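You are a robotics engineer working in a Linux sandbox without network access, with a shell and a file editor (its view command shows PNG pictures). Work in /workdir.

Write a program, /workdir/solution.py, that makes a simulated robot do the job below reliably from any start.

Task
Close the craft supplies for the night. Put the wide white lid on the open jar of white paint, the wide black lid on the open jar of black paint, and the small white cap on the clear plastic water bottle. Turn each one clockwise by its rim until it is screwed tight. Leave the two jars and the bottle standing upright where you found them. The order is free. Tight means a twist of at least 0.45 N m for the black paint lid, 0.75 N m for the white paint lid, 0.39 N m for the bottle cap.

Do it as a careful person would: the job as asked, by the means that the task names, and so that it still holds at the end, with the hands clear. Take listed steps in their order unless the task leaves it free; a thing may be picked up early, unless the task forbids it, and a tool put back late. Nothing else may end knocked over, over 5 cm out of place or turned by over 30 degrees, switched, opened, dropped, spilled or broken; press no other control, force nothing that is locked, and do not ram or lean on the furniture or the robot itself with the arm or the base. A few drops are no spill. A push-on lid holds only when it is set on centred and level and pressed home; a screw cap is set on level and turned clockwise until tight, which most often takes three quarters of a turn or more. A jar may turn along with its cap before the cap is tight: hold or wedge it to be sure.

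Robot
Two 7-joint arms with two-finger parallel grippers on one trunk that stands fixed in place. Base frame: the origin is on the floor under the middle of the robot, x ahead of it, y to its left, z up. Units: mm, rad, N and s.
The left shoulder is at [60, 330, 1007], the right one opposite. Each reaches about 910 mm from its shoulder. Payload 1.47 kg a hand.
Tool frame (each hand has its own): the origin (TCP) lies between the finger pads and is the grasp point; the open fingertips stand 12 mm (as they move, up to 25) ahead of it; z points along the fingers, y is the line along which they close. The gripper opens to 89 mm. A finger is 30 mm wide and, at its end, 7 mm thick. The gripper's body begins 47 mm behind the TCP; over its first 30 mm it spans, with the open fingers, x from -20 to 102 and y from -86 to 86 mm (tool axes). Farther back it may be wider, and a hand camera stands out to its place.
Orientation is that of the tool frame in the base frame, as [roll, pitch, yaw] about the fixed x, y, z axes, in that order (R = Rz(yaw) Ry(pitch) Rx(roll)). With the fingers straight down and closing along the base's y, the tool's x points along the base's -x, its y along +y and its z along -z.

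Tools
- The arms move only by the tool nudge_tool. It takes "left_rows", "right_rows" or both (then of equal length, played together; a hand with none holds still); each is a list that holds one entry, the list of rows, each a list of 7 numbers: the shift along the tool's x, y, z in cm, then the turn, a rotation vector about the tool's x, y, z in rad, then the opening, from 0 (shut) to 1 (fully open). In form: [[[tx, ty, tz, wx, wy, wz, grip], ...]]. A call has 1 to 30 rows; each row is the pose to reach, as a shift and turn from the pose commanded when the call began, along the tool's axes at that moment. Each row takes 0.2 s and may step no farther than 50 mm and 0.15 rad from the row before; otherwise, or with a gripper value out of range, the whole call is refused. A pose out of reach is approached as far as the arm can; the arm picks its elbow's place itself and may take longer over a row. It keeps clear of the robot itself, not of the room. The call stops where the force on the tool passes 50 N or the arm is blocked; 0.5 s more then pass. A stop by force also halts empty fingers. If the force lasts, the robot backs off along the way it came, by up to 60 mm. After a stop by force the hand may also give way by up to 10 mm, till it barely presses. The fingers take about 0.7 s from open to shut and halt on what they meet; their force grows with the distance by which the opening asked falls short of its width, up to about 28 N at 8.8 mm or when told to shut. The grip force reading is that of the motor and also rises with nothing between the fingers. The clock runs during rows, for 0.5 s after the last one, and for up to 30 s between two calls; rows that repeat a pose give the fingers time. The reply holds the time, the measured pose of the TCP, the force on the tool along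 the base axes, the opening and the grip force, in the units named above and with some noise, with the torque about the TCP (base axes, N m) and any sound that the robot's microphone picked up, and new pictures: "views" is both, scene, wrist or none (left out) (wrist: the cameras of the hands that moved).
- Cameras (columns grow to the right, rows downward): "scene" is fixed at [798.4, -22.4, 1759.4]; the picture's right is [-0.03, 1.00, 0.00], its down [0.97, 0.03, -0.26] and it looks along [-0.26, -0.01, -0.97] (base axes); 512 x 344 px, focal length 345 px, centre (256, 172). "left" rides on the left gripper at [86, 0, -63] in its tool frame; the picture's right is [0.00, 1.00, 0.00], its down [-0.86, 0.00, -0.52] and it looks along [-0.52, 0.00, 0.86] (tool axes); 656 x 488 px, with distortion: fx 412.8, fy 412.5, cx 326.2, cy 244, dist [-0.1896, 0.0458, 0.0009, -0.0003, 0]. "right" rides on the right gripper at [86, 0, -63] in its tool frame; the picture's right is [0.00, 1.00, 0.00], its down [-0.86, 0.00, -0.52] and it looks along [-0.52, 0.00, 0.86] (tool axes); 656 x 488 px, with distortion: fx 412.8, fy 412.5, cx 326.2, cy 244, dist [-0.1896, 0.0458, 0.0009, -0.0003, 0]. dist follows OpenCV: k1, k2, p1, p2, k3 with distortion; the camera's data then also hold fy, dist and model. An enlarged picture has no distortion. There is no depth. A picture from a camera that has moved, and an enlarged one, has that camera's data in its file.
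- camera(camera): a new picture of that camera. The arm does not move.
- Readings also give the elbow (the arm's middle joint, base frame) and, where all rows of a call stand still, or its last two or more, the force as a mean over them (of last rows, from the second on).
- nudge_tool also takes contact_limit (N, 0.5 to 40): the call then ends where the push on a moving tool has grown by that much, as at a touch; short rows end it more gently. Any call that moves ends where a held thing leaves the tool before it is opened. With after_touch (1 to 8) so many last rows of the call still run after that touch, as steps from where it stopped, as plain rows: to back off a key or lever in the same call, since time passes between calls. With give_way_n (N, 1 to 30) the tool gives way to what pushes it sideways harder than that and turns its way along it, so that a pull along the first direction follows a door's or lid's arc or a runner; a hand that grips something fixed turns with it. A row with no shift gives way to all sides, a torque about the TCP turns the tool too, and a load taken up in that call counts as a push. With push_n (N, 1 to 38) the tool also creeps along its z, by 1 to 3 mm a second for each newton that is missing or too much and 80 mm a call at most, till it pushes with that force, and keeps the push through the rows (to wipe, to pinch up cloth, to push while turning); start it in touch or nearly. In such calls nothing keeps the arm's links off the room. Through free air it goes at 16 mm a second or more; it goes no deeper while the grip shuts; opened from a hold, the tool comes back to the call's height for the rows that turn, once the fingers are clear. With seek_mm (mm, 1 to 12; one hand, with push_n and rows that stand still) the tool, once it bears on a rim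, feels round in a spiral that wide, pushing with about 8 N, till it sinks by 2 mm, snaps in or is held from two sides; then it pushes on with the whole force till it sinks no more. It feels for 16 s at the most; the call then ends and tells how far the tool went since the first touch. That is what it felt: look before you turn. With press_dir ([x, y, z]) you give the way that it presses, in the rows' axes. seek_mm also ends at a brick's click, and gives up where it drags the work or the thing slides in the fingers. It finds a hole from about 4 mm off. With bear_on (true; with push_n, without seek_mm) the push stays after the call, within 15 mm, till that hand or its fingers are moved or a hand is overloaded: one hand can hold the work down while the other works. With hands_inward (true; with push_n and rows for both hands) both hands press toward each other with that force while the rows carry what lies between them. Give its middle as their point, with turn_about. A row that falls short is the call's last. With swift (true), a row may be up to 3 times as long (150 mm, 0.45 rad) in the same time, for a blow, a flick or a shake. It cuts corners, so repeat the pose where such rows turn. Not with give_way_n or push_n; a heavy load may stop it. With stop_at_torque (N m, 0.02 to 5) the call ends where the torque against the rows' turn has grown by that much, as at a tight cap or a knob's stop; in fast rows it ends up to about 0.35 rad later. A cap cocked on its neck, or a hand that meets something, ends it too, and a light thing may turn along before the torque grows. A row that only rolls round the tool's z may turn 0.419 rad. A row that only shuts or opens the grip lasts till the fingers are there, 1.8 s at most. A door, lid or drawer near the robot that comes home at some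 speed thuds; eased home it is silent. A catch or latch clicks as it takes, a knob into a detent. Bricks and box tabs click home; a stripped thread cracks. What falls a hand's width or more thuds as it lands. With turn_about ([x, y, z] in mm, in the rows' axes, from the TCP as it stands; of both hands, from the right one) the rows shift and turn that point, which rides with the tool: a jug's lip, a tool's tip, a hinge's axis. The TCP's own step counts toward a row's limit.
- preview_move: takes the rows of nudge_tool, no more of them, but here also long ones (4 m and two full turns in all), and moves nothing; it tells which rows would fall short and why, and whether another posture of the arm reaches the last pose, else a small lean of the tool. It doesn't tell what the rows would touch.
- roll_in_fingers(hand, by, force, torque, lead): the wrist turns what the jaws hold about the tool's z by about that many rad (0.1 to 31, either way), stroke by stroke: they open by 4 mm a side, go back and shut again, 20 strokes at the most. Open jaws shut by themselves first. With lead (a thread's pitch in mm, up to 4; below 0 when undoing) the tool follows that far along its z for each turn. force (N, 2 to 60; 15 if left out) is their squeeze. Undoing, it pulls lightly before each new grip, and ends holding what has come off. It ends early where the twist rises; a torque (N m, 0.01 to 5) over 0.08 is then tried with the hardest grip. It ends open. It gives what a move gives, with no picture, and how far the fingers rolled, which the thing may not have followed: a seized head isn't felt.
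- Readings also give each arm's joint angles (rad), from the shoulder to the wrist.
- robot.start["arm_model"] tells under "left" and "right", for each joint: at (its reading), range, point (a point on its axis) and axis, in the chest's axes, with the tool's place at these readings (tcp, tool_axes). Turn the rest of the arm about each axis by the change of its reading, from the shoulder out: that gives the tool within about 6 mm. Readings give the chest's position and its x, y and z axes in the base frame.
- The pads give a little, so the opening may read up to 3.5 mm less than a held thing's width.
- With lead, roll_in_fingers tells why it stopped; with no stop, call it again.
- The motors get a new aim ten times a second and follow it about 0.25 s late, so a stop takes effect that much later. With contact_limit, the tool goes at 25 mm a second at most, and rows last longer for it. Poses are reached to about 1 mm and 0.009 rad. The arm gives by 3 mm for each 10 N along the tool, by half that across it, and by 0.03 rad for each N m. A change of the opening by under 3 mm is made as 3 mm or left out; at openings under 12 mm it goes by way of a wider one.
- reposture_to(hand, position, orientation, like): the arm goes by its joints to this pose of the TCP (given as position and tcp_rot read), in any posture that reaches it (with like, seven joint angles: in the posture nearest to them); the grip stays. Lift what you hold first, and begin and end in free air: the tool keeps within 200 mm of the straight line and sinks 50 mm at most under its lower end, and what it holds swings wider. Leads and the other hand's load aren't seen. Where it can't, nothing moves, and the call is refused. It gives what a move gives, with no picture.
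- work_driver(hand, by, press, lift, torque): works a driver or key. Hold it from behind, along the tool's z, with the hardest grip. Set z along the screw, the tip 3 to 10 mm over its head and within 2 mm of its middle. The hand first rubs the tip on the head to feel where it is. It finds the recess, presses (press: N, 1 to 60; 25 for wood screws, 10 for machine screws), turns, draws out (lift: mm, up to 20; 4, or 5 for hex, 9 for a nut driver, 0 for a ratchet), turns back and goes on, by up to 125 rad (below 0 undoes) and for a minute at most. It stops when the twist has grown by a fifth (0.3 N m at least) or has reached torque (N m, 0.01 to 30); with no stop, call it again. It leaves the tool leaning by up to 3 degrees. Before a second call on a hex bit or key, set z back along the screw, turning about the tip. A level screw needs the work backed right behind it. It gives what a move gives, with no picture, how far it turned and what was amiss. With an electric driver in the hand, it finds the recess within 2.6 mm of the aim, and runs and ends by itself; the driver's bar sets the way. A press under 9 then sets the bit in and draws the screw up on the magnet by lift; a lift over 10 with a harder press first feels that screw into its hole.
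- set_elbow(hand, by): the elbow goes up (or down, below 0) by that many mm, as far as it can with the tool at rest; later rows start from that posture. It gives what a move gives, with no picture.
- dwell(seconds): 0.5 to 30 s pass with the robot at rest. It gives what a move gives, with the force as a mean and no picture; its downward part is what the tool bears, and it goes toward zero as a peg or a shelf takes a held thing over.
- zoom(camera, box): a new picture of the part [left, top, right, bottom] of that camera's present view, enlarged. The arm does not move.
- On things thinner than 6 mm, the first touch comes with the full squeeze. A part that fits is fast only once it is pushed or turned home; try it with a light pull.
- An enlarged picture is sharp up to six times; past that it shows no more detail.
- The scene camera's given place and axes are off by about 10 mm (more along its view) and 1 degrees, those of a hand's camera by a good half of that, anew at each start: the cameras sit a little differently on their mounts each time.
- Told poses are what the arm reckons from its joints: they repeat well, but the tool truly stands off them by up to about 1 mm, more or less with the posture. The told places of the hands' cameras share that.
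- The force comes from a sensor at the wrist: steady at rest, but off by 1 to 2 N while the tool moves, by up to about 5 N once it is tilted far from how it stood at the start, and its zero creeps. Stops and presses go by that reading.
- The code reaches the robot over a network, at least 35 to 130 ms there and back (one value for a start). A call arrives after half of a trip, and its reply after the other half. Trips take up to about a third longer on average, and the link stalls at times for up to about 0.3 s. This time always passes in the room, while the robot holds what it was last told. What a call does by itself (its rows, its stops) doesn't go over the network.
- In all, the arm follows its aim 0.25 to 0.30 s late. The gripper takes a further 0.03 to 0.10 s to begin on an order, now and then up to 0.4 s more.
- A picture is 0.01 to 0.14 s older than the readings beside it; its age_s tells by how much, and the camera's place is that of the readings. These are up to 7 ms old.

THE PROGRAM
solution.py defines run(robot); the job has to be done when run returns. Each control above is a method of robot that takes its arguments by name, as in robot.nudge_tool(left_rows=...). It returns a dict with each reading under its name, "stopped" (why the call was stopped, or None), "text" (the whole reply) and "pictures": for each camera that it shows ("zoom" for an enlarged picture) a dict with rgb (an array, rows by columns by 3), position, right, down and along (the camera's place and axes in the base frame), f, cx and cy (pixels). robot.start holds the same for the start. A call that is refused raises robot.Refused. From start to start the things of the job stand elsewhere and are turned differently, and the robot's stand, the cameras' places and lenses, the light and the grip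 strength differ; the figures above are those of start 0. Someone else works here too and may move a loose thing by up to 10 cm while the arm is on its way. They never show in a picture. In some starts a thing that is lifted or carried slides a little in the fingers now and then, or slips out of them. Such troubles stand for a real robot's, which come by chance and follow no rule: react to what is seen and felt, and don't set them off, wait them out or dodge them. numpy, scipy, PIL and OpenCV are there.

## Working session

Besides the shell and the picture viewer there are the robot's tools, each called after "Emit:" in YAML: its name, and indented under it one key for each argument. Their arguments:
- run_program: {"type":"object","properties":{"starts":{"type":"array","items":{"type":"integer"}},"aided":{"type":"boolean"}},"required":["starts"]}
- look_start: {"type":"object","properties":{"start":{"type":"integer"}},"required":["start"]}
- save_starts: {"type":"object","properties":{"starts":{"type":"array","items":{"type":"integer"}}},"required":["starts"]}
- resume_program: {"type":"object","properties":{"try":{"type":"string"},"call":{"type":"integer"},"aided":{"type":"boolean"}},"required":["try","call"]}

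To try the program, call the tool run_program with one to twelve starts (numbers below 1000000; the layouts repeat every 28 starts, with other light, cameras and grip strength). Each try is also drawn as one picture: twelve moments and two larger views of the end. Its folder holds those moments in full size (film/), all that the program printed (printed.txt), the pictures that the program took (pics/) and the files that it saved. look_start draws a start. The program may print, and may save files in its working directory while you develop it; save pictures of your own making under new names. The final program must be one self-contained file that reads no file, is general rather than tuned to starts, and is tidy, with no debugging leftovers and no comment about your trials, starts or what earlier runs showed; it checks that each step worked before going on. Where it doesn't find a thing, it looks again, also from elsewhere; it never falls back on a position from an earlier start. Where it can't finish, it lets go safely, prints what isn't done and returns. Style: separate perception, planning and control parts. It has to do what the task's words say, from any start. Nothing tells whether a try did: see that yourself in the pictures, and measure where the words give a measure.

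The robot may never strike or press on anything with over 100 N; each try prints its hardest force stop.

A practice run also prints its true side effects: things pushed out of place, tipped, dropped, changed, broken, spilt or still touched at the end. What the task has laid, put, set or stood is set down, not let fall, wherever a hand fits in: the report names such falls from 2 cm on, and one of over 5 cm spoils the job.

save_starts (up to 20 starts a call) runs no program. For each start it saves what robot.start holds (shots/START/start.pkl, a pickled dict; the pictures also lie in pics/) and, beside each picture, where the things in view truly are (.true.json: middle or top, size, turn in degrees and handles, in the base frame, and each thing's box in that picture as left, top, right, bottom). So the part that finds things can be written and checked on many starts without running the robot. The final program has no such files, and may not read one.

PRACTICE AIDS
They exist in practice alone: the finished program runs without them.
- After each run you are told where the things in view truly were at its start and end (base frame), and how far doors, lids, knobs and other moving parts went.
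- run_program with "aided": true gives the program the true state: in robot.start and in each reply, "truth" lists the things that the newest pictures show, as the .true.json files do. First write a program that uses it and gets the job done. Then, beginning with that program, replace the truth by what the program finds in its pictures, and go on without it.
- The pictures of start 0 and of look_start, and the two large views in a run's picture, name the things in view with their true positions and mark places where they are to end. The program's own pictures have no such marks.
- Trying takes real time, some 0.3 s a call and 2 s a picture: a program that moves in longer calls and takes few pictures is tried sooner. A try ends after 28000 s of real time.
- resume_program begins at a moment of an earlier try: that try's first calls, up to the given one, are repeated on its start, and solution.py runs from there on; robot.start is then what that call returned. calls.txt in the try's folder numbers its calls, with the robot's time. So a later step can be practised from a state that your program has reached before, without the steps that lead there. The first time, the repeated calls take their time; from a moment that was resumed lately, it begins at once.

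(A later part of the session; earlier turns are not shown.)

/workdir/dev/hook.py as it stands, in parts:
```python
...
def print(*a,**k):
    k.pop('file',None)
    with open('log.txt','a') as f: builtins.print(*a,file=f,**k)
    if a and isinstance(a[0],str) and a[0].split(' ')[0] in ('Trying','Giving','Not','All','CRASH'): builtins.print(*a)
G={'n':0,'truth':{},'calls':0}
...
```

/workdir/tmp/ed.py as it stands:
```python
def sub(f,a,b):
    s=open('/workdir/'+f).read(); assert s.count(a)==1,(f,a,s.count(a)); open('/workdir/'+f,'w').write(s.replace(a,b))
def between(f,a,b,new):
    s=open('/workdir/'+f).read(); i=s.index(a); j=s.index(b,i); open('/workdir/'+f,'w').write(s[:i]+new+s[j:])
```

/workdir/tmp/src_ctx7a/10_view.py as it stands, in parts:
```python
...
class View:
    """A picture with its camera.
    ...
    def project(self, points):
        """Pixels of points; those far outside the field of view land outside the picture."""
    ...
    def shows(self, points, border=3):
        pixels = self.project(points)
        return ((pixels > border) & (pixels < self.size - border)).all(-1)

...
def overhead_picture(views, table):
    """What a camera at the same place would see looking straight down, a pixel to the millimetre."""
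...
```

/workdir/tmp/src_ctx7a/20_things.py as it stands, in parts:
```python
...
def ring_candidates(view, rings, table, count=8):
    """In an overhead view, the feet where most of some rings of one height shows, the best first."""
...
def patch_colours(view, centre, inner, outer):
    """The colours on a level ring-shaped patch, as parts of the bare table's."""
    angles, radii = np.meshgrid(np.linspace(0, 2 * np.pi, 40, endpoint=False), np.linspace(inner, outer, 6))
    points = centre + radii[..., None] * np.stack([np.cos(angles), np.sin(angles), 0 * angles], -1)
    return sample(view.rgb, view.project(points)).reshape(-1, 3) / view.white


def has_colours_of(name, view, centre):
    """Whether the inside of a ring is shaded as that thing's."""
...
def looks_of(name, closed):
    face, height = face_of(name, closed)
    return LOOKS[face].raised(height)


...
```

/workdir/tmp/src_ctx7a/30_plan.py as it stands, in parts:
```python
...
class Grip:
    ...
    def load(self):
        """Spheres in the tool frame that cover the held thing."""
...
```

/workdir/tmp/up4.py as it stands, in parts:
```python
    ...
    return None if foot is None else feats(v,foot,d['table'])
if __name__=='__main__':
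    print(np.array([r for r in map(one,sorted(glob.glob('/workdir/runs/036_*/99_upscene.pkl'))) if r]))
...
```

```bash
cd /workdir && cat src/20_things.py; sed -n 212,236p src/30_plan.py
```

```text
# =============================================================================
# Perception: the things of the job
# =============================================================================

@dataclass(frozen=True)
class Ring:
    """A level circle that shows as an edge.  Tone: 1 brighter inside, -1 darker, 0 either."""
    radius: float
    height: float
    tone: int
    behind: bool = True


@dataclass(frozen=True)
class Looks:
    """The edges of a thing: rings, the plainest first, and walls as (radius, bottom, top, tone).

    A fit that scores less than least has not found the thing.
    """
    least: float
    rings: tuple
    walls: tuple = ()

    def raised(self, by):
        return Looks(self.least, tuple(replace(ring, height=ring.height + by) for ring in self.rings),
                     tuple((radius, low + by, high + by, tone) for radius, low, high, tone in self.walls))

    def edges_from(self, eye):
        """Points, tangents and tones of the edges that show to an eye, in the thing's own frame."""
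        facing, distance = bearing(eye), np.hypot(*eye[:2])
        rows = []
        for ring in self.rings:
            for angle in np.linspace(0, 2 * np.pi, 64, endpoint=False):
                out = toward(angle)
                if ring.behind or distance * np.cos(angle - facing) > ring.radius:
                    rows.append((ring.radius * out + ring.height * UP, np.cross(UP, out), ring.tone))
        for (radius, low, high, tone), side in product(self.walls, (1, -1)):
            if distance > 2 * radius:
                angle = facing + side * np.arccos(radius / distance)
                out = toward(angle)
                rows += [(radius * out + z * UP, side * UP, tone) for z in np.arange(low, high, 3.0)]
        return tuple(map(np.array, zip(*rows)))


def lid_looks(least, shape, *circles):
    """From the (radius, tone) of the circles on a lid's upper side, the outermost first."""
    tone = min(circles[0][1], 0)
    upper = [Ring(radius, shape.height - 0.3, shade) for radius, shade in circles]
    return Looks(least, (*upper, Ring(shape.radius, 0.0, tone, False)), ((shape.radius, 2.0, shape.height, tone),))


JAR_RIM = (Ring(25.0, 65.7, -1), Ring(27.2, 65.7, 1))
LOOKS = {"black jar": Looks(0.34, JAR_RIM), "white jar": Looks(0.27, JAR_RIM),
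         "bottle": Looks(0.24, (Ring(30.9, 104.8, -1), Ring(30.0, 1.0, -1, False))),
         "black lid": lid_looks(0.34, LID, (30.0, -1)),
         "white lid": lid_looks(0.23, LID, (29.85, 1)),
         "cap": lid_looks(0.23, CAP, (15.45, 1)),
         "upturned black lid": lid_looks(0.34, LID, (30.0, -1)),
         "upturned white lid": lid_looks(0.23, LID, (30.0, 1), (27.9, -1)),
         "upturned cap": lid_looks(0.23, CAP, (15.7, 1), (13.6, -1))}


def fit_scores(view, looks, feet):
    """How well the picture's edges agree with the thing at each of some places close together."""
    middle = feet.mean(0)
    points, tangents, tones = looks.edges_from(view.position - middle)
    inward = -view.normals(middle + points, tangents).astype(np.float32)
    edges = sample(view.edges, view.project(feet[:, None] + points))
    across = (edges * inward).sum(-1)
    agreement = np.maximum(np.where(tones == 0, np.abs(across), tones * across), 0)
    return (agreement ** 3 / ((edges ** 2).sum(-1) + 1e-9)).mean(1)


def lattice(centre, directions, reach, step):
    """Points round a centre, along some directions."""
    line = step * np.arange(-np.ceil(reach / step), np.ceil(reach / step) + 1)
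    return centre + np.array(list(product(line, repeat=len(directions)))) @ np.array(directions)


def fit_place(view, looks, guess, reach, directions=np.eye(3)[:2]):
    """The best foot within reach of a guess, along the given directions, and its score."""
    step = 1.4 * view.grain(guess + looks.rings[0].height * UP)
    patch = min(reach, 12.0)
    centres = lattice(guess, directions, reach - patch, 2 * patch)
    tried = [lattice(centre, directions, patch, step) for centre in centres]
    scores = np.concatenate([fit_scores(view, looks, feet) for feet in tried])
    best = np.vstack(tried)[scores.argmax()]
    for step in (step / 3, step / 9):
        feet = lattice(best, directions, 3 * step, step)
        scores = fit_scores(view, looks, feet)
        best = feet[scores.argmax()]
    return best, float(scores.max())


def fit_near(view, looks, guess, reach):
    """The foot of a thing close to a guess, or None.  Its size in the picture helps to tell its distance."""
    top = looks.rings[0].height * UP
    ray = unit(guess + top - view.position)
    rough = max((fit_place(view, looks, guess + depth * ray, reach) for depth in (-3, 0, 3)), key=lambda fit: fit[1])
    ray = unit(rough[0] + top - view.position)
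    across = unit(np.cross(ray, view.axes[:, 1]))
    foot, score = fit_place(view, looks, rough[0], 1.0, [across, np.cross(ray, across), 5 * ray])
    if score < looks.least * (0.7 + np.linalg.norm(foot - guess) / 30):
        return None
    return foot + 0.3 * ray * (guess[2] - foot[2]) / ray[2]


def ring_candidates(view, rings, table, count=8):
    """In an overhead view, the feet where most of some rings of one height shows, the best first."""
    height = rings[0].height
    offsets = np.dstack(np.mgrid[-70:71, -70:71][::-1])
    distance = np.linalg.norm(offsets, axis=2) + 1e-6
    kernel = 0.0
    for ring in rings:
        band = np.exp(-(distance - ring.radius / view.grain((table + height) * UP)) ** 2 / 2)
        kernel -= ring.tone * offsets * (band / band.sum() / distance)[..., None]
    edges = view.edges / np.maximum(np.linalg.norm(view.edges, axis=2, keepdims=True), 0.3)
    scores = sum(cv2.filter2D(edges[..., i], -1, kernel[..., i]) for i in (0, 1))
    peaks = np.argwhere((scores == cv2.dilate(scores, np.ones((21, 21)))) & (scores > 0.48))
    peaks = peaks[np.argsort(-scores[tuple(peaks.T)])[:count]]
    return [view.point_at(peak[::-1], table + height) - height * UP for peak in peaks]


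def patch_colours(view, centre, inner, outer):
    """The colours on a level ring-shaped patch, as parts of the bare table's."""
    angles, radii = np.meshgrid(np.linspace(0, 2 * np.pi, 40, endpoint=False), np.linspace(inner, outer, 6))
    points = centre + radii[..., None] * np.stack([np.cos(angles), np.sin(angles), 0 * angles], -1)
    return sample(view.rgb, view.project(points)).reshape(-1, 3) / view.white


def has_colours_of(name, view, centre):
    """Whether the inside of a ring is shaded as that thing's."""
    def shade(inner, outer):
        return np.median(patch_colours(view, centre, inner, outer))

    radius = LOOKS[name].rings[0].radius
    inside = patch_colours(view, centre, 0.15 * radius, 0.8 * radius)
    low, middle, high = np.percentile(inside.mean(1), [10, 50, 90])
    rim, wall = shade(25.8, 26.4), shade(21.0, 23.5)
    core, hollow, lip = shade(0.0, 6.0), shade(radius - 3.6, radius - 2.8), shade(radius - 1.3, radius - 0.7)
    tint = patch_colours(view, centre, 0.55 * radius, 0.9 * radius)
    blue = np.median((tint[:, 2] - tint[:, 0]) / (tint.mean(1) + 0.05))
    plain_black = 0.02 < low and high < 0.6 and rim < 0.6 and high - low < 0.25 and abs(blue) < 0.045
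    plain_white = low > 0.72 and high - low < 0.12 and -0.1 < blue < 0.03
    white_hollow = low > 0.3 and lip - hollow > 0.17 and -0.15 < blue < 0.03
    return {"black jar": 0.02 < low < 0.22 and rim > 0.55,
            "white jar": low > 0.3 and rim - wall > 0.1 and blue < 0.03,
            "bottle": middle > 0.45 and blue > 0.03,
            "black lid": plain_black, "white lid": plain_white, "cap": plain_white,
            "upturned black lid": plain_black and hollow < 0.85 * core,
            "upturned white lid": white_hollow, "upturned cap": white_hollow}[name]


def face_of(name, closed):
    """The thing whose looks are seen from above, and how high it sits: a closed jar shows its lid."""
    if name in closed and SHAPES[name] == JAR:
        return LID_OF[name], closed_height(name) - LID.height
    return name, 0.0


def looks_of(name, closed):
    face, height = face_of(name, closed)
    return LOOKS[face].raised(height)


def find_thing(view, name, closed, table):
    """The foot of a thing in an overhead view, or None."""
    looks = looks_of(name, closed)
    top = looks.rings[0].height
    for foot in ring_candidates(view, [ring for ring in looks.rings if ring.height == top], table):
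        if has_colours_of(face_of(name, closed)[0], view, foot + top * UP):
            return fit_place(view, looks, foot, 2.0)[0]
    return None


def align_cameras(sightings, calibrations, table):
    """The cameras' errors and the table's height, from (camera, view, name, foot) sightings of the same things."""
    names = sorted({name for _, _, name, _ in sightings})
    heights = {name: LOOKS[name].rings[0].height for name in names}
    pixels = [view.project(foot + heights[name] * UP) for _, view, name, foot in sightings]
    first = [np.median([foot[:2] for _, _, seen, foot in sightings if seen == name], 0) for name in names]
    fixed = 9 * len(calibrations) + 1

    def unpack(x):
        errors = {camera: known.error + known.doubt @ part
                  for (camera, known), part in zip(calibrations.items(), x[1:fixed].reshape(-1, 9))}
        return errors, table + 15 * x[0], dict(zip(names, first + 10 * x[fixed:].reshape(-1, 2)))

    def misses(x):
        errors, z, places = unpack(x)
        gaps = [view.correct(errors[camera]).project(np.r_[places[name], z + heights[name]]) - pixel
                for (camera, view, name, _), pixel in zip(sightings, pixels)]
        return np.r_[np.ravel(gaps) / 0.8, x[:fixed]]

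    guess = np.zeros(fixed + 2 * len(names))
    for loss in ("soft_l1", "cauchy"):
        guess = least_squares(misses, guess, loss=loss, f_scale=2.5).x
    return unpack(guess)[:2]


# =============================================================================
# Perception: everything else on the table
# =============================================================================

class Clutter:
    """Whatever is neither bare table nor a thing of the job, taken to be as tall as it is wide."""
    STEP = 2.0
    LEVELS = (16.0, 32.0, 50.0)

    def __init__(self, view, overviews, table, feet):
        def on_table(source, mask):
            return sample(mask.astype(np.float32), source.project(table_grid(table, self.STEP))) > 0.5

        unseen = ndimage.binary_dilation(~on_table(view, view.grey > 0), iterations=5)
        bare = on_table(view, bare_table(view))
        for overview in overviews:
            bare |= unseen & on_table(overview, bare_table(overview))
        outline = np.zeros(bare.shape, np.uint8)
        broad = cv2.morphologyEx(bare.astype(np.uint8), cv2.MORPH_OPEN, np.ones((15, 15)))
        cv2.fillConvexPoly(outline, cv2.convexHull(cv2.findNonZero(broad)), 1)
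        past_edge = ndimage.binary_erosion(np.cumsum(outline, 0) > 0, np.ones((7, 1)), border_value=1)
        own = on_table(view, silhouettes(view, feet))
        labels, count = ndimage.label(ndimage.binary_opening(past_edge & ~bare & ~own, np.ones((3, 3))))
        taken = (labels > 0) & (np.bincount(labels.ravel())[labels] > 30)
        widths = ndimage.maximum(2 * self.distances(~taken), labels, np.arange(count + 1))
        classes = np.searchsorted(self.LEVELS[:-1], np.asarray(widths)[labels] - 8)
        self.ranges = [self.distances(taken & (classes == i)) for i in range(len(self.LEVELS))]
        self.bare = self.distances(taken | (outline == 0))
        self.tallest = self.LEVELS[-1]

    def distances(self, mask):
        return np.minimum(cv2.distanceTransform((~mask).astype(np.uint8), cv2.DIST_L2, 5), 500) * self.STEP

    def cells(self, xy):
        cells = np.rint((xy - np.array(WORK_AREA)[:, 0]) / self.STEP).astype(int)
        return tuple(np.clip(cells, 0, np.array(self.bare.shape) - 1).T)

    def gaps(self, xy, heights):
        """How far points over the table are from the nearest clutter."""
        cells = self.cells(xy)
        return np.min([np.hypot(ranges[cells], np.maximum(heights - min(level, self.tallest), 0))
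                       for level, ranges in zip(self.LEVELS, self.ranges)], 0)

    def bare_radius(self, spot):
        return float(self.bare[self.cells(spot[:2])])


def bare_table(view):
    """Where an overhead view shows the table itself, in light or in shade."""
    colours = cv2.GaussianBlur(view.rgb, (0, 0), 1.5) / view.white
    odd = (colours.mean(2) < 0.55) | (np.ptp(colours, axis=2) > 0.1)
    marked = (odd | (np.linalg.norm(view.edges, axis=2) > 0.33)).astype(np.uint8)
    labels, count = ndimage.label(cv2.morphologyEx(marked, cv2.MORPH_CLOSE, np.ones((7, 7))))
    sizes = np.bincount(labels.ravel(), minlength=count + 1)
    labels, count = ndimage.label((labels == 0) | (sizes[labels] < 70))
    return (labels > 0) & (np.bincount(labels.ravel())[labels] > 2500)


def silhouettes(view, feet):
    """The parts of a view that the things of the job cover, with a border."""
    mask = np.zeros(view.grey.shape, np.uint8)
    angles = np.linspace(0, 2 * np.pi, 24, endpoint=False)
    circle = np.c_[np.cos(angles), np.sin(angles), 0 * angles]
    for name, foot in feet.items():
        points = [foot + (radius + 7) * circle + z * UP for radius, top in SHAPES[name].outline for z in (0, top + 5)]
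        cv2.fillConvexPoly(mask, cv2.convexHull(view.project(np.vstack(points)).astype(np.int32)), 1)
    return mask

    def is_clear(self, spheres, margin, floor=-0.5):
        centres, radii = spheres[:, :3], spheres[:, 3]
        heights = centres[:, 2] - self.table
        if (heights - radii).min() < floor:
            return False
        for name, foot in self.feet.items():
            distances = np.hypot(*(centres[:, :2] - foot[:2]).T)
            for radius, top in SHAPES[name].outline:
                top += foot[2] - self.table + 3
                gaps = np.hypot(np.maximum(distances - radius, 0), np.maximum(heights - top, 0))
                if (gaps - radii).min() < margin:
                    return False
        if (self.clutter.gaps(centres[:, :2], heights) - radii).min() < margin:
            return False
        if len(self.robot):
            low, high = self.robot[:, :3].min(0) - 170, self.robot[:, :3].max(0) + 170
            near = spheres[((centres > low) & (centres < high)).all(1)]
            gaps = cdist(near[:, :3], self.robot[:, :3]) - near[:, 3:] - self.robot[:, 3]
            fingers = (near[:, 3:] < 8) & (self.robot[:, 3] < 8)
            if (gaps < np.where(fingers, 0.0, max(margin, 12.0))).any():
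                return False
        return True
```

```bash
cd /workdir && python3 - <<'E'
import glob,re,ast,numpy as np,collections
from math import nan
by=collections.defaultdict(list)
for f in sorted(glob.glob('runs/*/log.txt')):
    n=int(re.search(r'start(\d+)',f).group(1))
    for l in open(f):
        if l.startswith('survey {'):
            d=eval(l[7:l.rindex('}')+1]); by[n%28].append((n,f,{k:np.array(v[0]) for k,v in d.items()})); break
seen=set()
for lay,L in sorted(by.items()):
    for name in ['black jar','white jar','bottle','black lid','white lid','cap']:
        P=np.array([d[name] for _,_,d in L if name in d]); m=np.median(P,0)
        for n,f,d in L:
            seen.add(n)
            if name in d and np.linalg.norm(d[name]-m)>9: print(lay,n,f,name,d[name],m)
print(len(seen),'starts')
E
grep -l "not where it was seen" runs/*/log.txt | wc -l; grep -h "not where it was seen" runs/*/log.txt | sort | uniq -c
```

```text
23 79 runs/040_start79/log.txt white jar [797.  30.] [592. 280.]
77 starts
6
     10 Trying again, because the black jar is not where it was seen.
      1 Trying again, because the black lid is not where it was seen.
      1 Trying again, because the white lid is not where it was seen.
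      2 Trying failed the white lid is not where it was seen
```

```bash
cd /workdir && grep "survey\|calibrated" runs/040_start79/log.txt | cut -c1-260; grep -c "black jar is not where" runs/*/log.txt | grep -v ":0"; python3 - <<'E'
import pickle,cv2,numpy as np
d=pickle.load(open('runs/040_start79/01_survey.pkl','rb'))
im=d['scene']['rgb']; print(im.shape, d['feet'])
cv2.imwrite('tmp/a.png',im[...,::-1])
E
```

```text
calibrated table 761.2 [-5.9  0.8  8.3] [-1.4 -0.6  3.2] c44 t56
survey {'black jar': ([797.0, 31.0], 0.4), 'white jar': ([797.0, 30.0], 323.5), 'white lid': ([531.0, 169.0], 1.0), 'cap': ([670.0, -130.0], nan), 'bottle': ([737.0, -102.0], 0.9), 'black lid': ([531.0, -170.0], 0.8)} c56 t75
survey {'black jar': ([797.0, 31.0], 0.3), 'white jar': ([797.0, 30.0], 323.5), 'white lid': ([531.0, 169.0], 1.0), 'cap': ([670.0, -130.0], nan), 'bottle': ([737.0, -102.0], 0.9), 'upturned black lid': ([507.0, -52.0], nan)} c88 t136
survey {'black jar': ([797.0, 31.0], 0.3), 'white jar': ([797.0, 30.0], 323.5), 'black lid': ([510.0, -18.0], nan), 'white lid': ([531.0, 169.0], 1.0), 'cap': ([670.0, -130.0], nan), 'bottle': ([737.0, -102.0], 0.9)} c118 t191
survey {'black jar': ([797.0, 31.0], 0.3), 'white jar': ([797.0, 30.0], 323.5), 'black lid': ([510.0, -18.0], nan), 'upturned white lid': ([542.0, 132.0], nan), 'cap': ([670.0, -130.0], nan), 'bottle': ([737.0, -102.0], 0.9)} c147 t269
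survey {'black jar': ([797.0, 30.0], 0.8), 'white jar': ([797.0, 30.0], 323.5), 'black lid': ([510.0, -18.0], nan), 'white lid': ([545.0, 130.0], 1.1), 'cap': ([670.0, -130.0], nan), 'bottle': ([737.0, -102.0], 0.9)} c176 t319
survey {'black jar': ([797.0, 31.0], 0.3), 'white jar': ([593.0, 279.0], 1.3), 'black lid': ([510.0, -18.0], nan), 'white lid': ([545.0, 130.0], 1.1), 'upturned cap': ([580.0, -158.0], nan), 'bottle': ([737.0, -102.0], 0.9)} c208 t411
survey {'black jar': ([797.0, 32.0], 0.9), 'white jar': ([797.0, 30.0], 323.5), 'black lid': ([510.0, -18.0], nan), 'white lid': ([545.0, 130.0], 1.1), 'cap': ([543.0, -160.0], 0.8), 'bottle': ([737.0, -102.0], 0.9)} c240 t472
runs/027_start15/log.txt:1
runs/027_start20/log.txt:9
(760, 840, 3) {'black jar': array([797.16789802,  31.3201301 , 761.15740302]), 'white jar': array([797.14076085,  29.90866511, 761.15740302]), 'white lid': array([530.71527154, 169.28632451, 761.15740302]), 'cap': array([ 669.81957124, -130.31800501,  761.15740302]), 'bottle': array([ 737.36774707, -102.21679241,  761.15740302]), 'black lid': array([ 530.82735643, -170.12255736,  761.15740302])}
```

View /workdir/tmp/a.png

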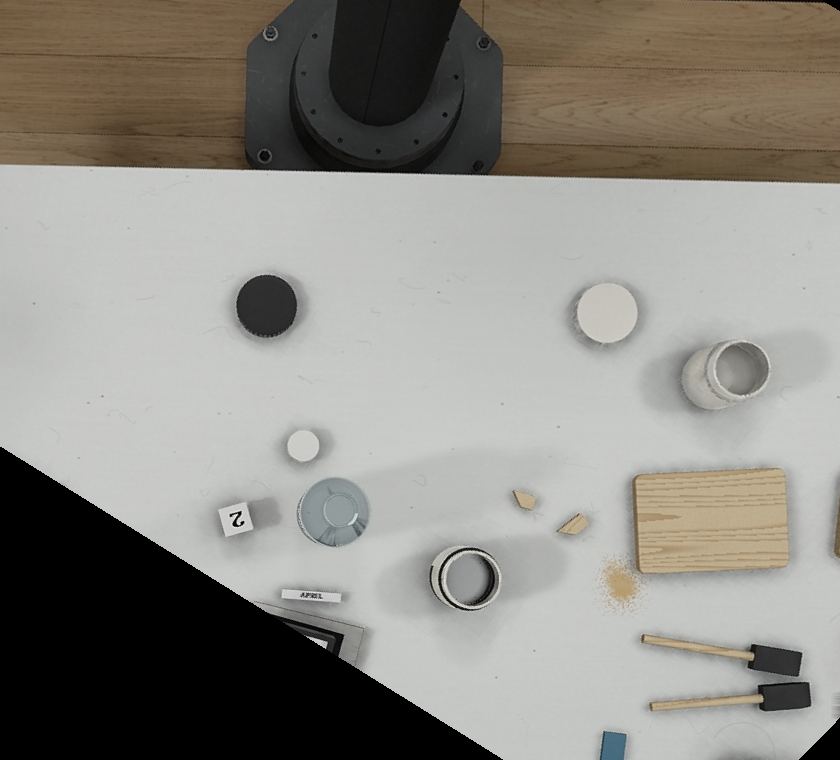

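```bash
cd /workdir && cat > tmp/jars.py <<'E'
import pickle,glob,sys,re,numpy as np,cv2,json
sys.path.insert(0,'/workdir'); import solution as S
from multiprocessing import Pool
def one(f):
    d=pickle.load(open(f,'rb'))
    if 'scene' not in d: return []
    v=S.View(d['scene'],d['errors']['scene']); out=[]
    feet=dict(d['feet'])
    if 'start79' in f: feet['white jar']=np.array([592.,280,d['table']])
    for n in ('black jar','white jar'):
        if n not in feet or n in d['closed']: continue
        c=feet[n]+65.7*S.UP
        if not v.shows(c) : continue
        ins=S.patch_colours(v,c,3.75,20).mean(1); wall=S.patch_colours(v,c,21,24).mean(1); rim=S.patch_colours(v,c,25.8,26.4).mean(1)
        px=v.project(c).astype(int); crop=cv2.getRectSubPix(v.rgb.astype(np.uint8),(110,110),tuple(map(float,px)))
        out.append((f,n,np.percentile(ins,[10,50,90]),np.percentile(wall,[10,25,50,90]),np.median(rim),crop))
    return out
if __name__=='__main__':
    fs=sorted(glob.glob('runs/*/*_survey.pkl')); print(len(fs))
    R=sum(Pool(2).map(one,fs),[]); pickle.dump(R,open('tmp/jars.pkl','wb'))
E
python3 tmp/jars.py; python3 - <<'E'
import pickle,numpy as np,cv2
np.set_printoptions(precision=2,suppress=True)
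R=pickle.load(open('tmp/jars.pkl','rb'))
for n in ('black jar','white jar'):
    r=[x for x in R if x[1]==n]; A=np.array([[*x[2],*x[3],x[4]] for x in r])
    print(n,len(r)); print(np.percentile(A,[0,1,10,50,90,99,100],axis=0))
b=sorted([x for x in R if x[1]=='black jar'],key=lambda x:-x[2][1]); w=sorted([x for x in R if x[1]=='white jar'],key=lambda x:x[3][0])
def uniq(L):
    s=set(); o=[]
    for x in L:
        k=x[0].split('/')[1].split('_')[1]
        if k not in s: s.add(k); o.append(x)
    return o
b=uniq(b)[:8]; w=uniq(w)[:8]
for x in b+w: print(x[0],x[1],x[2],x[3],round(x[4],2))
im=np.vstack([np.hstack([cv2.resize(x[5],None,fx=2,fy=2) for x in L]) for L in (b,w)]); cv2.imwrite('tmp/a.png',im[...,::-1])
E
```

```text
724
black jar 298
[[0.06 0.09 0.11 0.04 0.06 0.08 0.35 0.87]
 [0.06 0.1  0.11 0.05 0.06 0.08 0.39 0.94]
 [0.07 0.1  0.12 0.05 0.07 0.1  0.43 0.97]
 [0.09 0.11 0.12 0.07 0.08 0.19 0.49 1.  ]
 [0.1  0.12 0.14 0.08 0.1  0.36 0.53 1.03]
 [0.28 0.77 0.78 0.34 0.49 0.64 0.75 1.04]
 [0.31 0.77 0.79 0.39 0.51 0.68 0.76 1.04]]
white jar 403
[[0.5  0.62 0.66 0.46 0.51 0.55 0.62 0.9 ]
 [0.5  0.62 0.66 0.47 0.51 0.56 0.62 0.91]
 [0.54 0.65 0.74 0.49 0.54 0.58 0.65 0.94]
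 [0.6  0.7  0.78 0.54 0.57 0.62 0.71 0.97]
 [0.64 0.73 0.81 0.56 0.6  0.64 0.74 1.  ]
 [0.66 0.74 0.83 0.58 0.61 0.66 0.78 1.01]
 [0.66 0.75 0.84 0.6  0.62 0.67 0.78 1.04]]
runs/040_start79/04_survey.pkl black jar [0.21 0.77 0.78] [0.33 0.49 0.61 0.74] 1.0
runs/029_start51/01_survey.pkl black jar [0.12 0.14 0.16] [0.09 0.1  0.13 0.44] 1.02
runs/041_start88/01_survey.pkl black jar [0.12 0.14 0.15] [0.1  0.11 0.14 0.54] 1.03
runs/019_start23/01_survey.pkl black jar [0.11 0.13 0.14] [0.08 0.1  0.12 0.47] 1.03
runs/030_start59/01_survey.pkl black jar [0.11 0.13 0.14] [0.09 0.11 0.22 0.53] 0.99
runs/030_start60/02_survey.pkl black jar [0.09 0.13 0.33] [0.08 0.15 0.44 0.55] 1.01
runs/015_start0/04_survey.pkl black jar [0.11 0.13 0.14] [0.08 0.09 0.1  0.35] 1.02
runs/041_start82/01_survey.pkl black jar [0.09 0.13 0.14] [0.06 0.09 0.29 0.47] 1.0
runs/019_start25/06_survey.pkl white jar [0.57 0.66 0.74] [0.46 0.51 0.6  0.65] 0.91
runs/037_start76/04_survey.pkl white jar [0.6  0.69 0.77] [0.47 0.56 0.62 0.71] 0.97
runs/037_start77/07_survey.pkl white jar [0.5  0.62 0.67] [0.48 0.51 0.57 0.62] 0.91
runs/016_start7/01_survey.pkl white jar [0.6  0.69 0.76] [0.48 0.53 0.61 0.65] 0.96
runs/029_start49/01_survey.pkl white jar [0.53 0.63 0.66] [0.48 0.52 0.56 0.62] 0.93
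runs/041_start81/02_survey.pkl white jar [0.55 0.66 0.74] [0.49 0.52 0.57 0.64] 0.96
runs/029_start53/05_survey.pkl white jar [0.57 0.67 0.74] [0.49 0.54 0.59 0.65] 0.95
runs/025_start13/04_survey.pkl white jar [0.6  0.7  0.78] [0.49 0.55 0.62 0.7 ] 0.96
```

View /workdir/tmp/a.png

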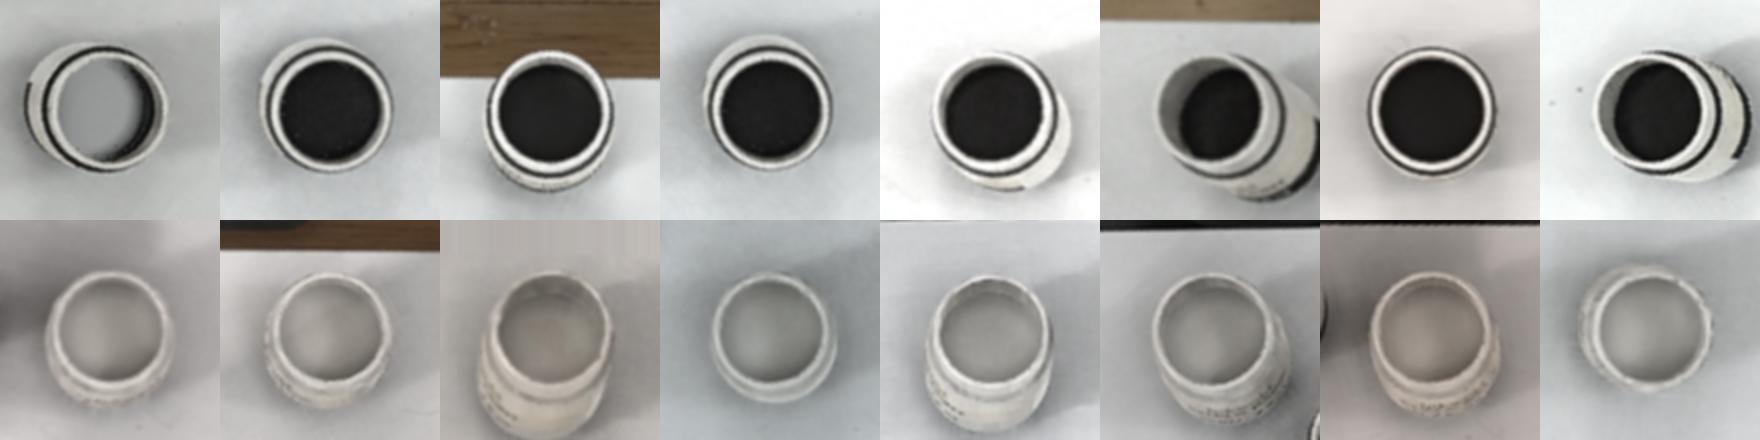

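```bash
cd /workdir && ls runs/041_start57/pics | head -30; python3 - <<'E'
import json; print(json.load(open(sorted(__import__('glob').glob('/workdir/runs/041_start57/pics/*left.json'))[1])))
E
cat tmp/up3.py; head -20 runs/041_start57/calls.txt | cut -c1-150
```

```text
000_left.json
000_left.png
000_right.json
000_right.png
000_scene.json
000_scene.png
009_left.json
009_left.png
011_left.json
011_left.png
013_left.json
013_left.png
020_left.json
020_left.png
022_left.json
022_left.png
024_left.json
024_left.png
031_right.json
031_right.png
033_right.json
033_right.png
035_right.json
035_right.png
042_right.json
042_right.png
044_right.json
044_right.png
046_right.json
046_right.png
{'position': [539.0, 252.2, 1180.5], 'right': [-0.174, -0.9847, -0.0035], 'down': [-0.819, 0.1467, -0.5547], 'along': [0.5467, -0.0937, -0.8321], 'f': 412.8, 'cx': 326.2, 'cy': 244.0, 'fy': 412.5, 'dist': [-0.1896, 0.0458, 0.0009, -0.0003, 0], 'model': 'radial', 'age_s': 0.054}
import pickle,glob,sys,numpy as np,cv2,re
sys.path.insert(0,'/workdir'); import solution as S
from multiprocessing import Pool
from collections import Counter
np.set_printoptions(precision=1,suppress=True,linewidth=250)
def one(f):
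    d=pickle.load(open(f,'rb')); v=S.View(d['scene'],d['errors']['scene']); out=[]
    for n in list(S.UPTURNED.values())+(list(S.THINGS) if 'upscene' in f else []):
        foot=S.find_thing(v,n,(),d['table'])
        if foot is not None:
            top=v.project(foot+S.LOOKS[n].rings[0].height*S.UP)
            near=min((np.linalg.norm(v.project(ft+S.LOOKS[m].rings[0].height*S.UP)-top),m) for m,ft in d['feet'].items())
            out.append((n,near[1] if near[0]<12 else str(foot[:2]),round(S.fit_place(v,S.LOOKS[n],foot,1)[1],2)))
    return f[14:],out
if __name__=='__main__':
    for f,o in map(one,sorted(glob.glob('/workdir/runs/036_*/99_upscene.pkl'))): print(f[:11],[x if x[0]!=x[1] else x[0] for x in o])
    fs=[f for f in sorted(glob.glob('/workdir/runs/0[23]*/*_survey.pkl')) if 'scene' in pickle.load(open(f,'rb'))]; print(len(fs))
    res=Pool(2).map(one,fs); print(Counter(x[:2] for f,o in res for x in o if not x[1].startswith('[')))
    print([(f,x) for f,o in res for x in o if x[1].startswith('[') or x[1]=='black lid'][:40])
1 3.5 s reposture_to
2 4.8 s nudge_tool
3 8.2 s reposture_to
4 9.5 s nudge_tool
5 11.2 s nudge_tool
6 14.1 s nudge_tool
7 14.2 s camera
8 16.3 s nudge_tool
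9 16.4 s camera
10 18.6 s nudge_tool
11 18.7 s camera
12 20.7 s reposture_to
13 22.4 s nudge_tool
14 23.7 s nudge_tool
15 26.6 s nudge_tool
16 26.7 s camera
17 28.8 s nudge_tool
18 28.9 s camera
19 31.1 s nudge_tool
20 31.2 s camera
```

```bash
cd /workdir && cat > tmp/jars2.py <<'E'
import pickle,glob,sys,re,numpy as np,cv2,json,os
sys.path.insert(0,'/workdir'); import solution as S
from multiprocessing import Pool
def views(f):
    d=pickle.load(open(f,'rb'))
    if 'scene' not in d: return d,[]
    V=[('scene',S.View(d['scene'],d['errors']['scene']))]
    if f.endswith('01_survey.pkl'):
        for h in S.HANDS:
            for j in sorted(glob.glob(os.path.dirname(f)+'/pics/0[0-4]?_%s.json'%h))[1:][-3:]:
                p=json.load(open(j)); p['rgb']=cv2.imread(j[:-4]+'png')[...,::-1]
                V.append((h,S.View(S.overhead_picture([S.View(p,d['errors'][h])],d['table']))))
    return d,V
def one(f):
    d,V=views(f); out=[]; feet=dict(d['feet'])
    if 'start79' in f: feet['white jar']=np.array([592.,280,d['table']])
    for cam,v in V:
        for foot in S.ring_candidates(v,S.JAR_RIM,d['table']):
            c=foot+65.7*S.UP; top=v.project(c)
            near=min((np.linalg.norm(v.project(ft+S.looks_of(m,d['closed']).rings[0].height*S.UP)-top),m+('*' if m in d['closed'] else '')) for m,ft in feet.items())
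            lab=near[1] if near[0]<8 else 'other'
            ins=S.patch_colours(v,c,3.75,20).mean(1); wall=np.median(S.patch_colours(v,c,21,23.5)); rim=np.median(S.patch_colours(v,c,25.8,26.4))
            band=S.patch_colours(v,foot+54*S.UP,27.5,30.5).mean(1)
            crop=cv2.getRectSubPix(v.rgb.astype(np.uint8),(110,110),tuple(map(float,top)))
            out.append(dict(f=f,cam=cam,lab=lab,low=np.percentile(ins,10),wall=wall,rim=rim,band=np.percentile(band,[5,10,20]),crop=crop,
                            b=bool(S.has_colours_of('black jar',v,c)),w=bool(S.has_colours_of('white jar',v,c))))
    return out
if __name__=='__main__':
    fs=sorted(glob.glob('runs/0[234]*/*_survey.pkl')); print(len(fs))
    R=sum(Pool(2).map(one,fs),[]); pickle.dump(R,open('tmp/jars2.pkl','wb'))
E
time python3 tmp/jars2.py; cat > tmp/jars3.py <<'E'
import pickle,numpy as np,cv2,collections
np.set_printoptions(precision=2,suppress=True,linewidth=200)
R=pickle.load(open('tmp/jars2.pkl','rb')); G=collections.defaultdict(list)
for r in R: G[(r['lab'],'scene' if r['cam']=='scene' else 'hand')].append(r)
for k,L in sorted(G.items()):
    print(k,len(L),'b',sum(r['b'] for r in L),'w',sum(r['w'] for r in L),'low',np.percentile([r['low'] for r in L],[0,50,100]),'rim',np.percentile([r['rim'] for r in L],[0,50,100]),'band10',np.percentile([r['band'][1] for r in L],[0,2,50,98,100]))
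E
python3 tmp/jars3.py
```

```text
500
('black jar', 'hand') 374 b 336 w 0 low [0.   0.1  0.27] rim [0.   0.9  1.14] band10 [0.   0.   0.22 0.39 0.43]
('black jar', 'scene') 218 b 211 w 6 low [0.06 0.09 0.3 ] rim [0.93 1.   1.04] band10 [0.1  0.11 0.2  0.32 0.35]
('black lid', 'hand') 7 b 1 w 1 low [0.2  0.29 0.44] rim [0.63 0.66 0.71] band10 [0.21 0.22 0.3  0.4  0.41]
('other', 'hand') 62 b 11 w 0 low [0.  0.3 0.8] rim [0.   0.8  0.99] band10 [0.   0.   0.33 0.79 0.91]
('other', 'scene') 16 b 0 w 0 low [0.61 0.69 0.84] rim [0.82 0.87 0.94] band10 [0.51 0.52 0.63 0.75 0.78]
('white jar', 'hand') 309 b 8 w 281 low [0.   0.41 0.66] rim [0.   0.9  1.01] band10 [0.   0.   0.51 0.67 0.77]
('white jar', 'scene') 293 b 0 w 293 low [0.5  0.6  0.66] rim [0.9  0.97 1.01] band10 [0.52 0.56 0.71 0.77 0.78]
('white lid', 'scene') 258 b 0 w 0 low [0.92 0.99 1.02] rim [0.95 1.   1.03] band10 [0.6  0.62 0.68 0.72 0.73]/workdir/solution.py:461: RuntimeWarning: invalid value encountered in divide
  kernel -= ring.tone * offsets * (band / band.sum() / distance)[..., None]

real	1m40.216s
user	3m7.091s
sys	0m6.428s
```

```bash
cd /workdir && cat > tmp/jars4.py <<'E'
import pickle,numpy as np,cv2,collections
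np.set_printoptions(precision=2,suppress=True,linewidth=200)
R=pickle.load(open('tmp/jars2.pkl','rb'))
L=[r for r in R if r['b'] and r['lab']!='black jar']+[r for r in R if r['w'] and r['lab']=='black lid']
L+=sorted([r for r in R if r['lab']=='white jar' and r['w']],key=lambda r:r['band'][1])[:6]
L+=sorted([r for r in R if r['lab']=='black jar' and r['b']],key=lambda r:-r['band'][1])[:5]
ims=[]
for i,r in enumerate(L):
    print(i,r['f'][5:16],r['cam'],r['lab'],'low %.2f rim %.2f wall %.2f'%(r['low'],r['rim'],r['wall']),r['band'])
    im=cv2.resize(r['crop'],None,fx=1.6,fy=1.6); cv2.putText(im,str(i),(2,14),0,.5,(255,0,0),1); ims.append(im)
while len(ims)%8: ims.append(ims[0]*0)
cv2.imwrite('tmp/a.png',np.vstack([np.hstack(ims[i:i+8]) for i in range(0,len(ims),8)])[...,::-1])
E
python3 tmp/jars4.py
```

```text
0 025_start18 left other low 0.18 rim 0.87 wall 0.45 [0.18 0.18 0.18]
1 025_start9/ right other low 0.10 rim 0.74 wall 0.44 [0.26 0.31 0.35]
2 027_start18 left other low 0.18 rim 0.87 wall 0.41 [0.18 0.18 0.18]
3 029_start43 right white jar low 0.17 rim 0.92 wall 0.54 [0.17 0.17 0.17]
4 029_start46 left other low 0.19 rim 0.92 wall 0.51 [0.19 0.19 0.19]
5 029_start53 left white jar low 0.11 rim 0.94 wall 0.48 [0.11 0.12 0.43]
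6 029_start53 left white jar low 0.07 rim 0.63 wall 0.19 [0.07 0.08 0.15]
7 030_start55 right other low 0.10 rim 0.75 wall 0.69 [0.09 0.1  0.28]
8 030_start57 right other low 0.22 rim 0.89 wall 0.41 [0.15 0.16 0.21]
9 030_start57 right other low 0.22 rim 0.79 wall 0.59 [0.17 0.18 0.19]
10 030_start65 left white jar low 0.22 rim 0.92 wall 0.49 [0.24 0.25 0.27]
11 036_start71 right other low 0.18 rim 0.97 wall 0.96 [0. 0. 0.]
12 036_start71 right other low 0.17 rim 0.99 wall 0.99 [0. 0. 0.]
13 037_start66 left black lid low 0.20 rim 0.63 wall 0.22 [0.2  0.21 0.22]
14 037_start71 right white jar low 0.17 rim 0.85 wall 0.50 [0.16 0.17 0.18]
15 038_start71 right white jar low 0.17 rim 0.84 wall 0.39 [0.16 0.16 0.17]
16 039_start71 right white jar low 0.17 rim 0.83 wall 0.47 [0.16 0.17 0.17]
17 040_start71 right white jar low 0.18 rim 0.81 wall 0.34 [0.18 0.18 0.19]
18 041_start73 right other low 0.06 rim 0.76 wall 0.57 [0.07 0.09 0.16]
19 041_start84 right other low 0.08 rim 0.81 wall 0.61 [0.09 0.13 0.17]
20 027_start15 left black lid low 0.44 rim 0.70 wall 0.49 [0.36 0.41 0.45]
21 041_start81 right white jar low 0.44 rim 0.84 wall 0.50 [0.13 0.14 0.22]
22 039_start76 left white jar low 0.54 rim 0.87 wall 0.52 [0.2  0.21 0.21]
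23 038_start76 left white jar low 0.58 rim 0.86 wall 0.53 [0.21 0.21 0.24]
24 025_start7/ right white jar low 0.49 rim 0.92 wall 0.55 [0.18 0.21 0.22]
25 041_start89 right white jar low 0.46 rim 0.85 wall 0.52 [0.21 0.21 0.51]
26 030_start61 right white jar low 0.47 rim 0.86 wall 0.54 [0.21 0.21 0.47]
27 040_start78 left black jar low 0.11 rim 0.95 wall 0.42 [0.37 0.4  0.45]
28 038_start78 left black jar low 0.10 rim 0.86 wall 0.43 [0.37 0.4  0.42]
29 039_start78 left black jar low 0.10 rim 0.86 wall 0.43 [0.37 0.4  0.42]
30 038_start78 left black jar low 0.11 rim 0.95 wall 0.37 [0.37 0.4  0.45]
31 037_start78 left black jar low 0.11 rim 0.95 wall 0.38 [0.36 0.39 0.45]
```

View /workdir/tmp/a.png

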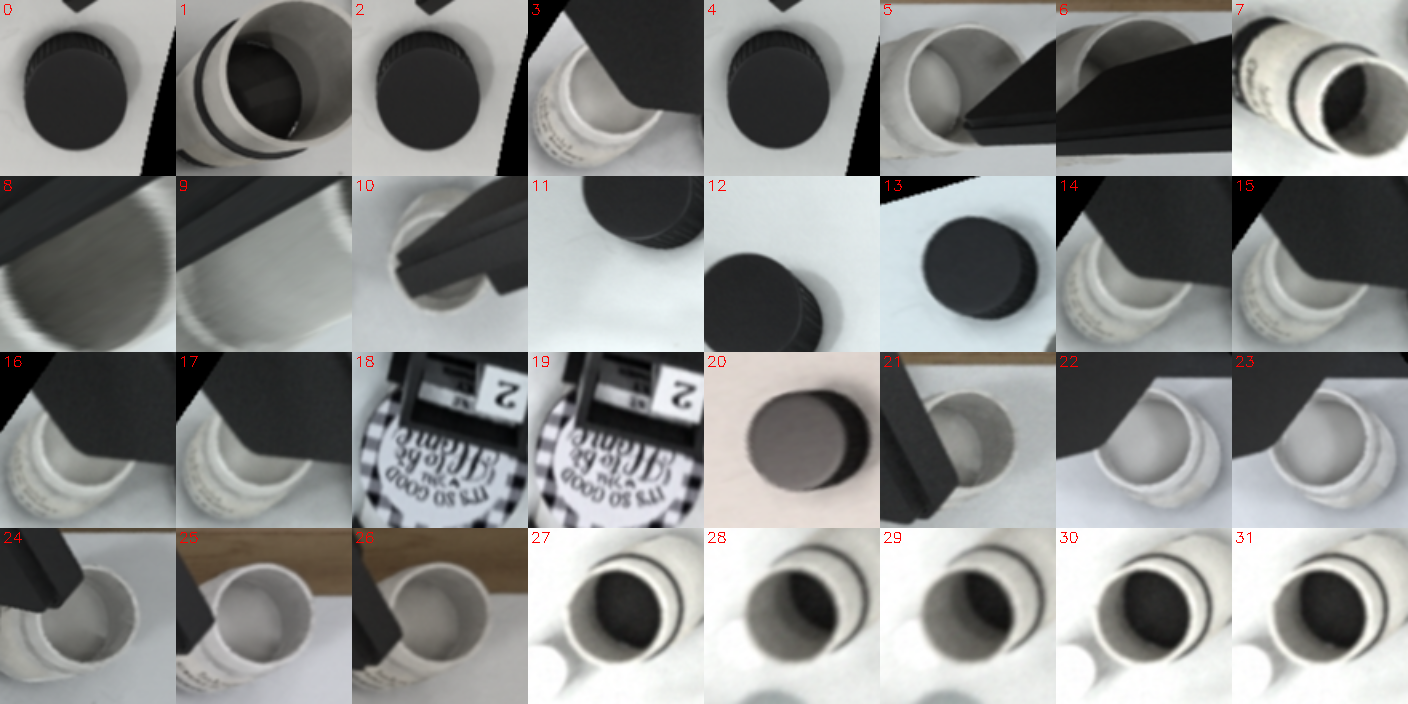

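```bash
cd /workdir && python3 - <<'E'
import sys; sys.path.insert(0,'tmp')
from ed import sub
sub('tmp/jars2.py',"""            crop=cv2""","""            ring=S.patch_colours(v,c,24.5,27.5).mean(1).reshape(6,40).max(0); tint=S.patch_colours(v,c,13.75,22.5); blue=np.median((tint[:,2]-tint[:,0])/(tint.mean(1)+0.05))
            crop=cv2""")
sub('tmp/jars2.py',"crop=crop,","crop=crop,ring=np.percentile(ring,[0,5,10,20]),blue=blue,")
sub('tmp/jars2.py',"glob.glob('runs/0[234]*/*_survey.pkl')","glob.glob('runs/0[234]*/*_survey.pkl')+glob.glob('runs/036*/99_upscene.pkl')")
E
python3 tmp/jars2.py 2>&1 | tail -3; cat > tmp/jars5.py <<'E'
import pickle,numpy as np,cv2,collections
np.set_printoptions(precision=2,suppress=True,linewidth=220)
R=pickle.load(open('tmp/jars2.pkl','rb')); G=collections.defaultdict(list)
for r in R: G[(r['lab'],'scene' if r['cam']=='scene' else 'hand')].append(r)
def cls(r):
    hollow=r['ring'][1]>0.6 and r['rim']-r['wall']>0.1
    if not hollow: return '-'
    if r['low']<0.22 or r['band'][1]<0.4: return 'b'
    return 'w' if r['low']>0.3 and r['blue']<0.03 else '-'
for k,L in sorted(G.items()):
    print(k,dict(collections.Counter(map(cls,L))),'ring5',np.percentile([r['ring'][1] for r in L],[0,5,20,50,100]),'rim-wall',np.percentile([r['rim']-r['wall'] for r in L],[0,5,50,100]))
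for r in R:
    c=cls(r)
    if c!='-' and r['lab'][0]!=c or c=='-' and r['cam']=='scene' and 'jar' in r['lab']: print(c,r['f'][5:16],r['cam'],r['lab'],'low %.2f rim %.2f wall %.2f'%(r['low'],r['rim'],r['wall']),r['band'],r['ring'])
E
python3 tmp/jars5.py
```

```text
    raise self._value
KeyError: 'closed'Traceback (most recent call last):
  File "/workdir/tmp/jars5.py", line 11, in <module>
    print(k,dict(collections.Counter(map(cls,L))),'ring5',np.percentile([r['ring'][1] for r in L],[0,5,20,50,100]),'rim-wall',np.percentile([r['rim']-r['wall'] for r in L],[0,5,50,100]))
                 ~~~~~~~~~~~~~~~~~~~^^^^^^^^^^^^
    self.update(iterable, **kwds)
    ~~~~~~~~~~~^^^^^^^^^^^^^^^^^^
    _count_elements(self, iterable)
    ~~~~~~~~~~~~~~~^^^^^^^^^^^^^^^^
  File "/workdir/tmp/jars5.py", line 6, in cls
    hollow=r['ring'][1]>0.6 and r['rim']-r['wall']>0.1
           ~^^^^^^^^
KeyError: 'ring'
```

```bash
cd /workdir && sed -i "s/d=pickle.load(open(f,'rb'))$/d=pickle.load(open(f,'rb')); d.setdefault('closed',())/" tmp/jars2.py && python3 tmp/jars2.py 2>&1 | tail -3; python3 tmp/jars5.py
```

```text
509
/workdir/solution.py:461: RuntimeWarning: invalid value encountered in divide
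  kernel -= ring.tone * offsets * (band / band.sum() / distance)[..., None]
('black jar', 'hand') {'b': 328, '-': 46} ring5 [0.   0.   0.79 0.87 1.03] rim-wall [0.   0.41 0.52 1.01]
('black jar', 'scene') {'b': 227} ring5 [0.84 0.92 0.95 0.97 1.  ] rim-wall [0.43 0.7  0.9  0.93]
('black lid', 'hand') {'-': 7} ring5 [0.2  0.22 0.26 0.26 0.37] rim-wall [0.21 0.24 0.32 0.41]
('other', 'hand') {'-': 58, 'b': 4} ring5 [0.   0.   0.15 0.63 0.93] rim-wall [-0.09  0.    0.1   0.48]
('other', 'scene') {'-': 17} ring5 [0.65 0.65 0.66 0.7  0.98] rim-wall [-0.01  0.    0.05  0.09]
('white jar', 'hand') {'w': 268, '-': 39, 'b': 2} ring5 [0.   0.09 0.77 0.85 1.  ] rim-wall [0.   0.28 0.34 0.47]
('white jar', 'scene') {'w': 302} ring5 [0.81 0.87 0.9  0.93 0.97] rim-wall [0.31 0.32 0.35 0.41]
('white lid', 'scene') {'-': 260} ring5 [0.86 0.89 0.97 0.99 1.02] rim-wall [-0.    0.    0.01  0.06]
b 025_start18 left other low 0.18 rim 0.87 wall 0.45 [0.18 0.18 0.18] [0.71 0.72 0.74 0.81]
b 027_start18 left other low 0.18 rim 0.87 wall 0.41 [0.18 0.18 0.18] [0.7  0.72 0.76 0.81]
b 029_start46 left other low 0.19 rim 0.92 wall 0.51 [0.19 0.19 0.19] [0.69 0.72 0.75 0.84]
b 029_start52 right other low 0.27 rim 0.79 wall 0.40 [0.28 0.35 0.48] [0.75 0.77 0.79 0.81]
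b 029_start53 right white jar low 0.48 rim 0.88 wall 0.53 [0.23 0.23 0.46] [0.78 0.81 0.83 0.85]
b 041_start89 right white jar low 0.46 rim 0.85 wall 0.52 [0.21 0.21 0.51] [0.71 0.78 0.8  0.81]
```

```bash
cd /workdir && python3 - <<'E'
import pickle,numpy as np
np.set_printoptions(precision=2,suppress=True,linewidth=220)
R=pickle.load(open('tmp/jars2.pkl','rb'))
for n in ('black jar','white jar'):
    L=[r for r in R if r['cam']=='scene' and r['lab']==n]; print(n,np.percentile([r['band'][2] for r in L],[0,1,50,90,99,100]),np.percentile([r['ring'][2] for r in L],[0,1,50]))
print([(r['band'],round(r['low'],2)) for r in R if r['cam']=='scene' and r['lab']=='black jar' and r['low']>0.15])
E
sed -i "s/r\['ring'\]\[1\]>0.6/r['ring'][1]>0.73/; s/r\['band'\]\[1\]<0.4/r['band'][2]<0.42/" tmp/jars5.py; python3 tmp/jars5.py
```

```text
black jar [0.17 0.19 0.28 0.37 0.4  0.41] [0.88 0.89 0.99]
white jar [0.55 0.62 0.75 0.78 0.8  0.82] [0.82 0.84 0.94]
[(array([0.1 , 0.12, 0.19]), np.float32(0.3)), (array([0.1 , 0.12, 0.19]), np.float32(0.3)), (array([0.1 , 0.12, 0.19]), np.float32(0.3)), (array([0.1 , 0.12, 0.19]), np.float32(0.3)), (array([0.1 , 0.12, 0.19]), np.float32(0.3)), (array([0.1 , 0.11, 0.19]), np.float32(0.3)), (array([0.1 , 0.12, 0.19]), np.float32(0.3))]
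('black jar', 'hand') {'b': 311, '-': 63} ring5 [0.   0.   0.79 0.87 1.03] rim-wall [0.   0.41 0.52 1.01]
('black jar', 'scene') {'b': 227} ring5 [0.84 0.92 0.95 0.97 1.  ] rim-wall [0.43 0.7  0.9  0.93]
('black lid', 'hand') {'-': 7} ring5 [0.2  0.22 0.26 0.26 0.37] rim-wall [0.21 0.24 0.32 0.41]
('other', 'hand') {'-': 62} ring5 [0.   0.   0.15 0.63 0.93] rim-wall [-0.09  0.    0.1   0.48]
('other', 'scene') {'-': 17} ring5 [0.65 0.65 0.66 0.7  0.98] rim-wall [-0.01  0.    0.05  0.09]
('white jar', 'hand') {'w': 266, '-': 43} ring5 [0.   0.09 0.77 0.85 1.  ] rim-wall [0.   0.28 0.34 0.47]
('white jar', 'scene') {'w': 302} ring5 [0.81 0.87 0.9  0.93 0.97] rim-wall [0.31 0.32 0.35 0.41]
('white lid', 'scene') {'-': 260} ring5 [0.86 0.89 0.97 0.99 1.02] rim-wall [-0.    0.    0.01  0.06]
```

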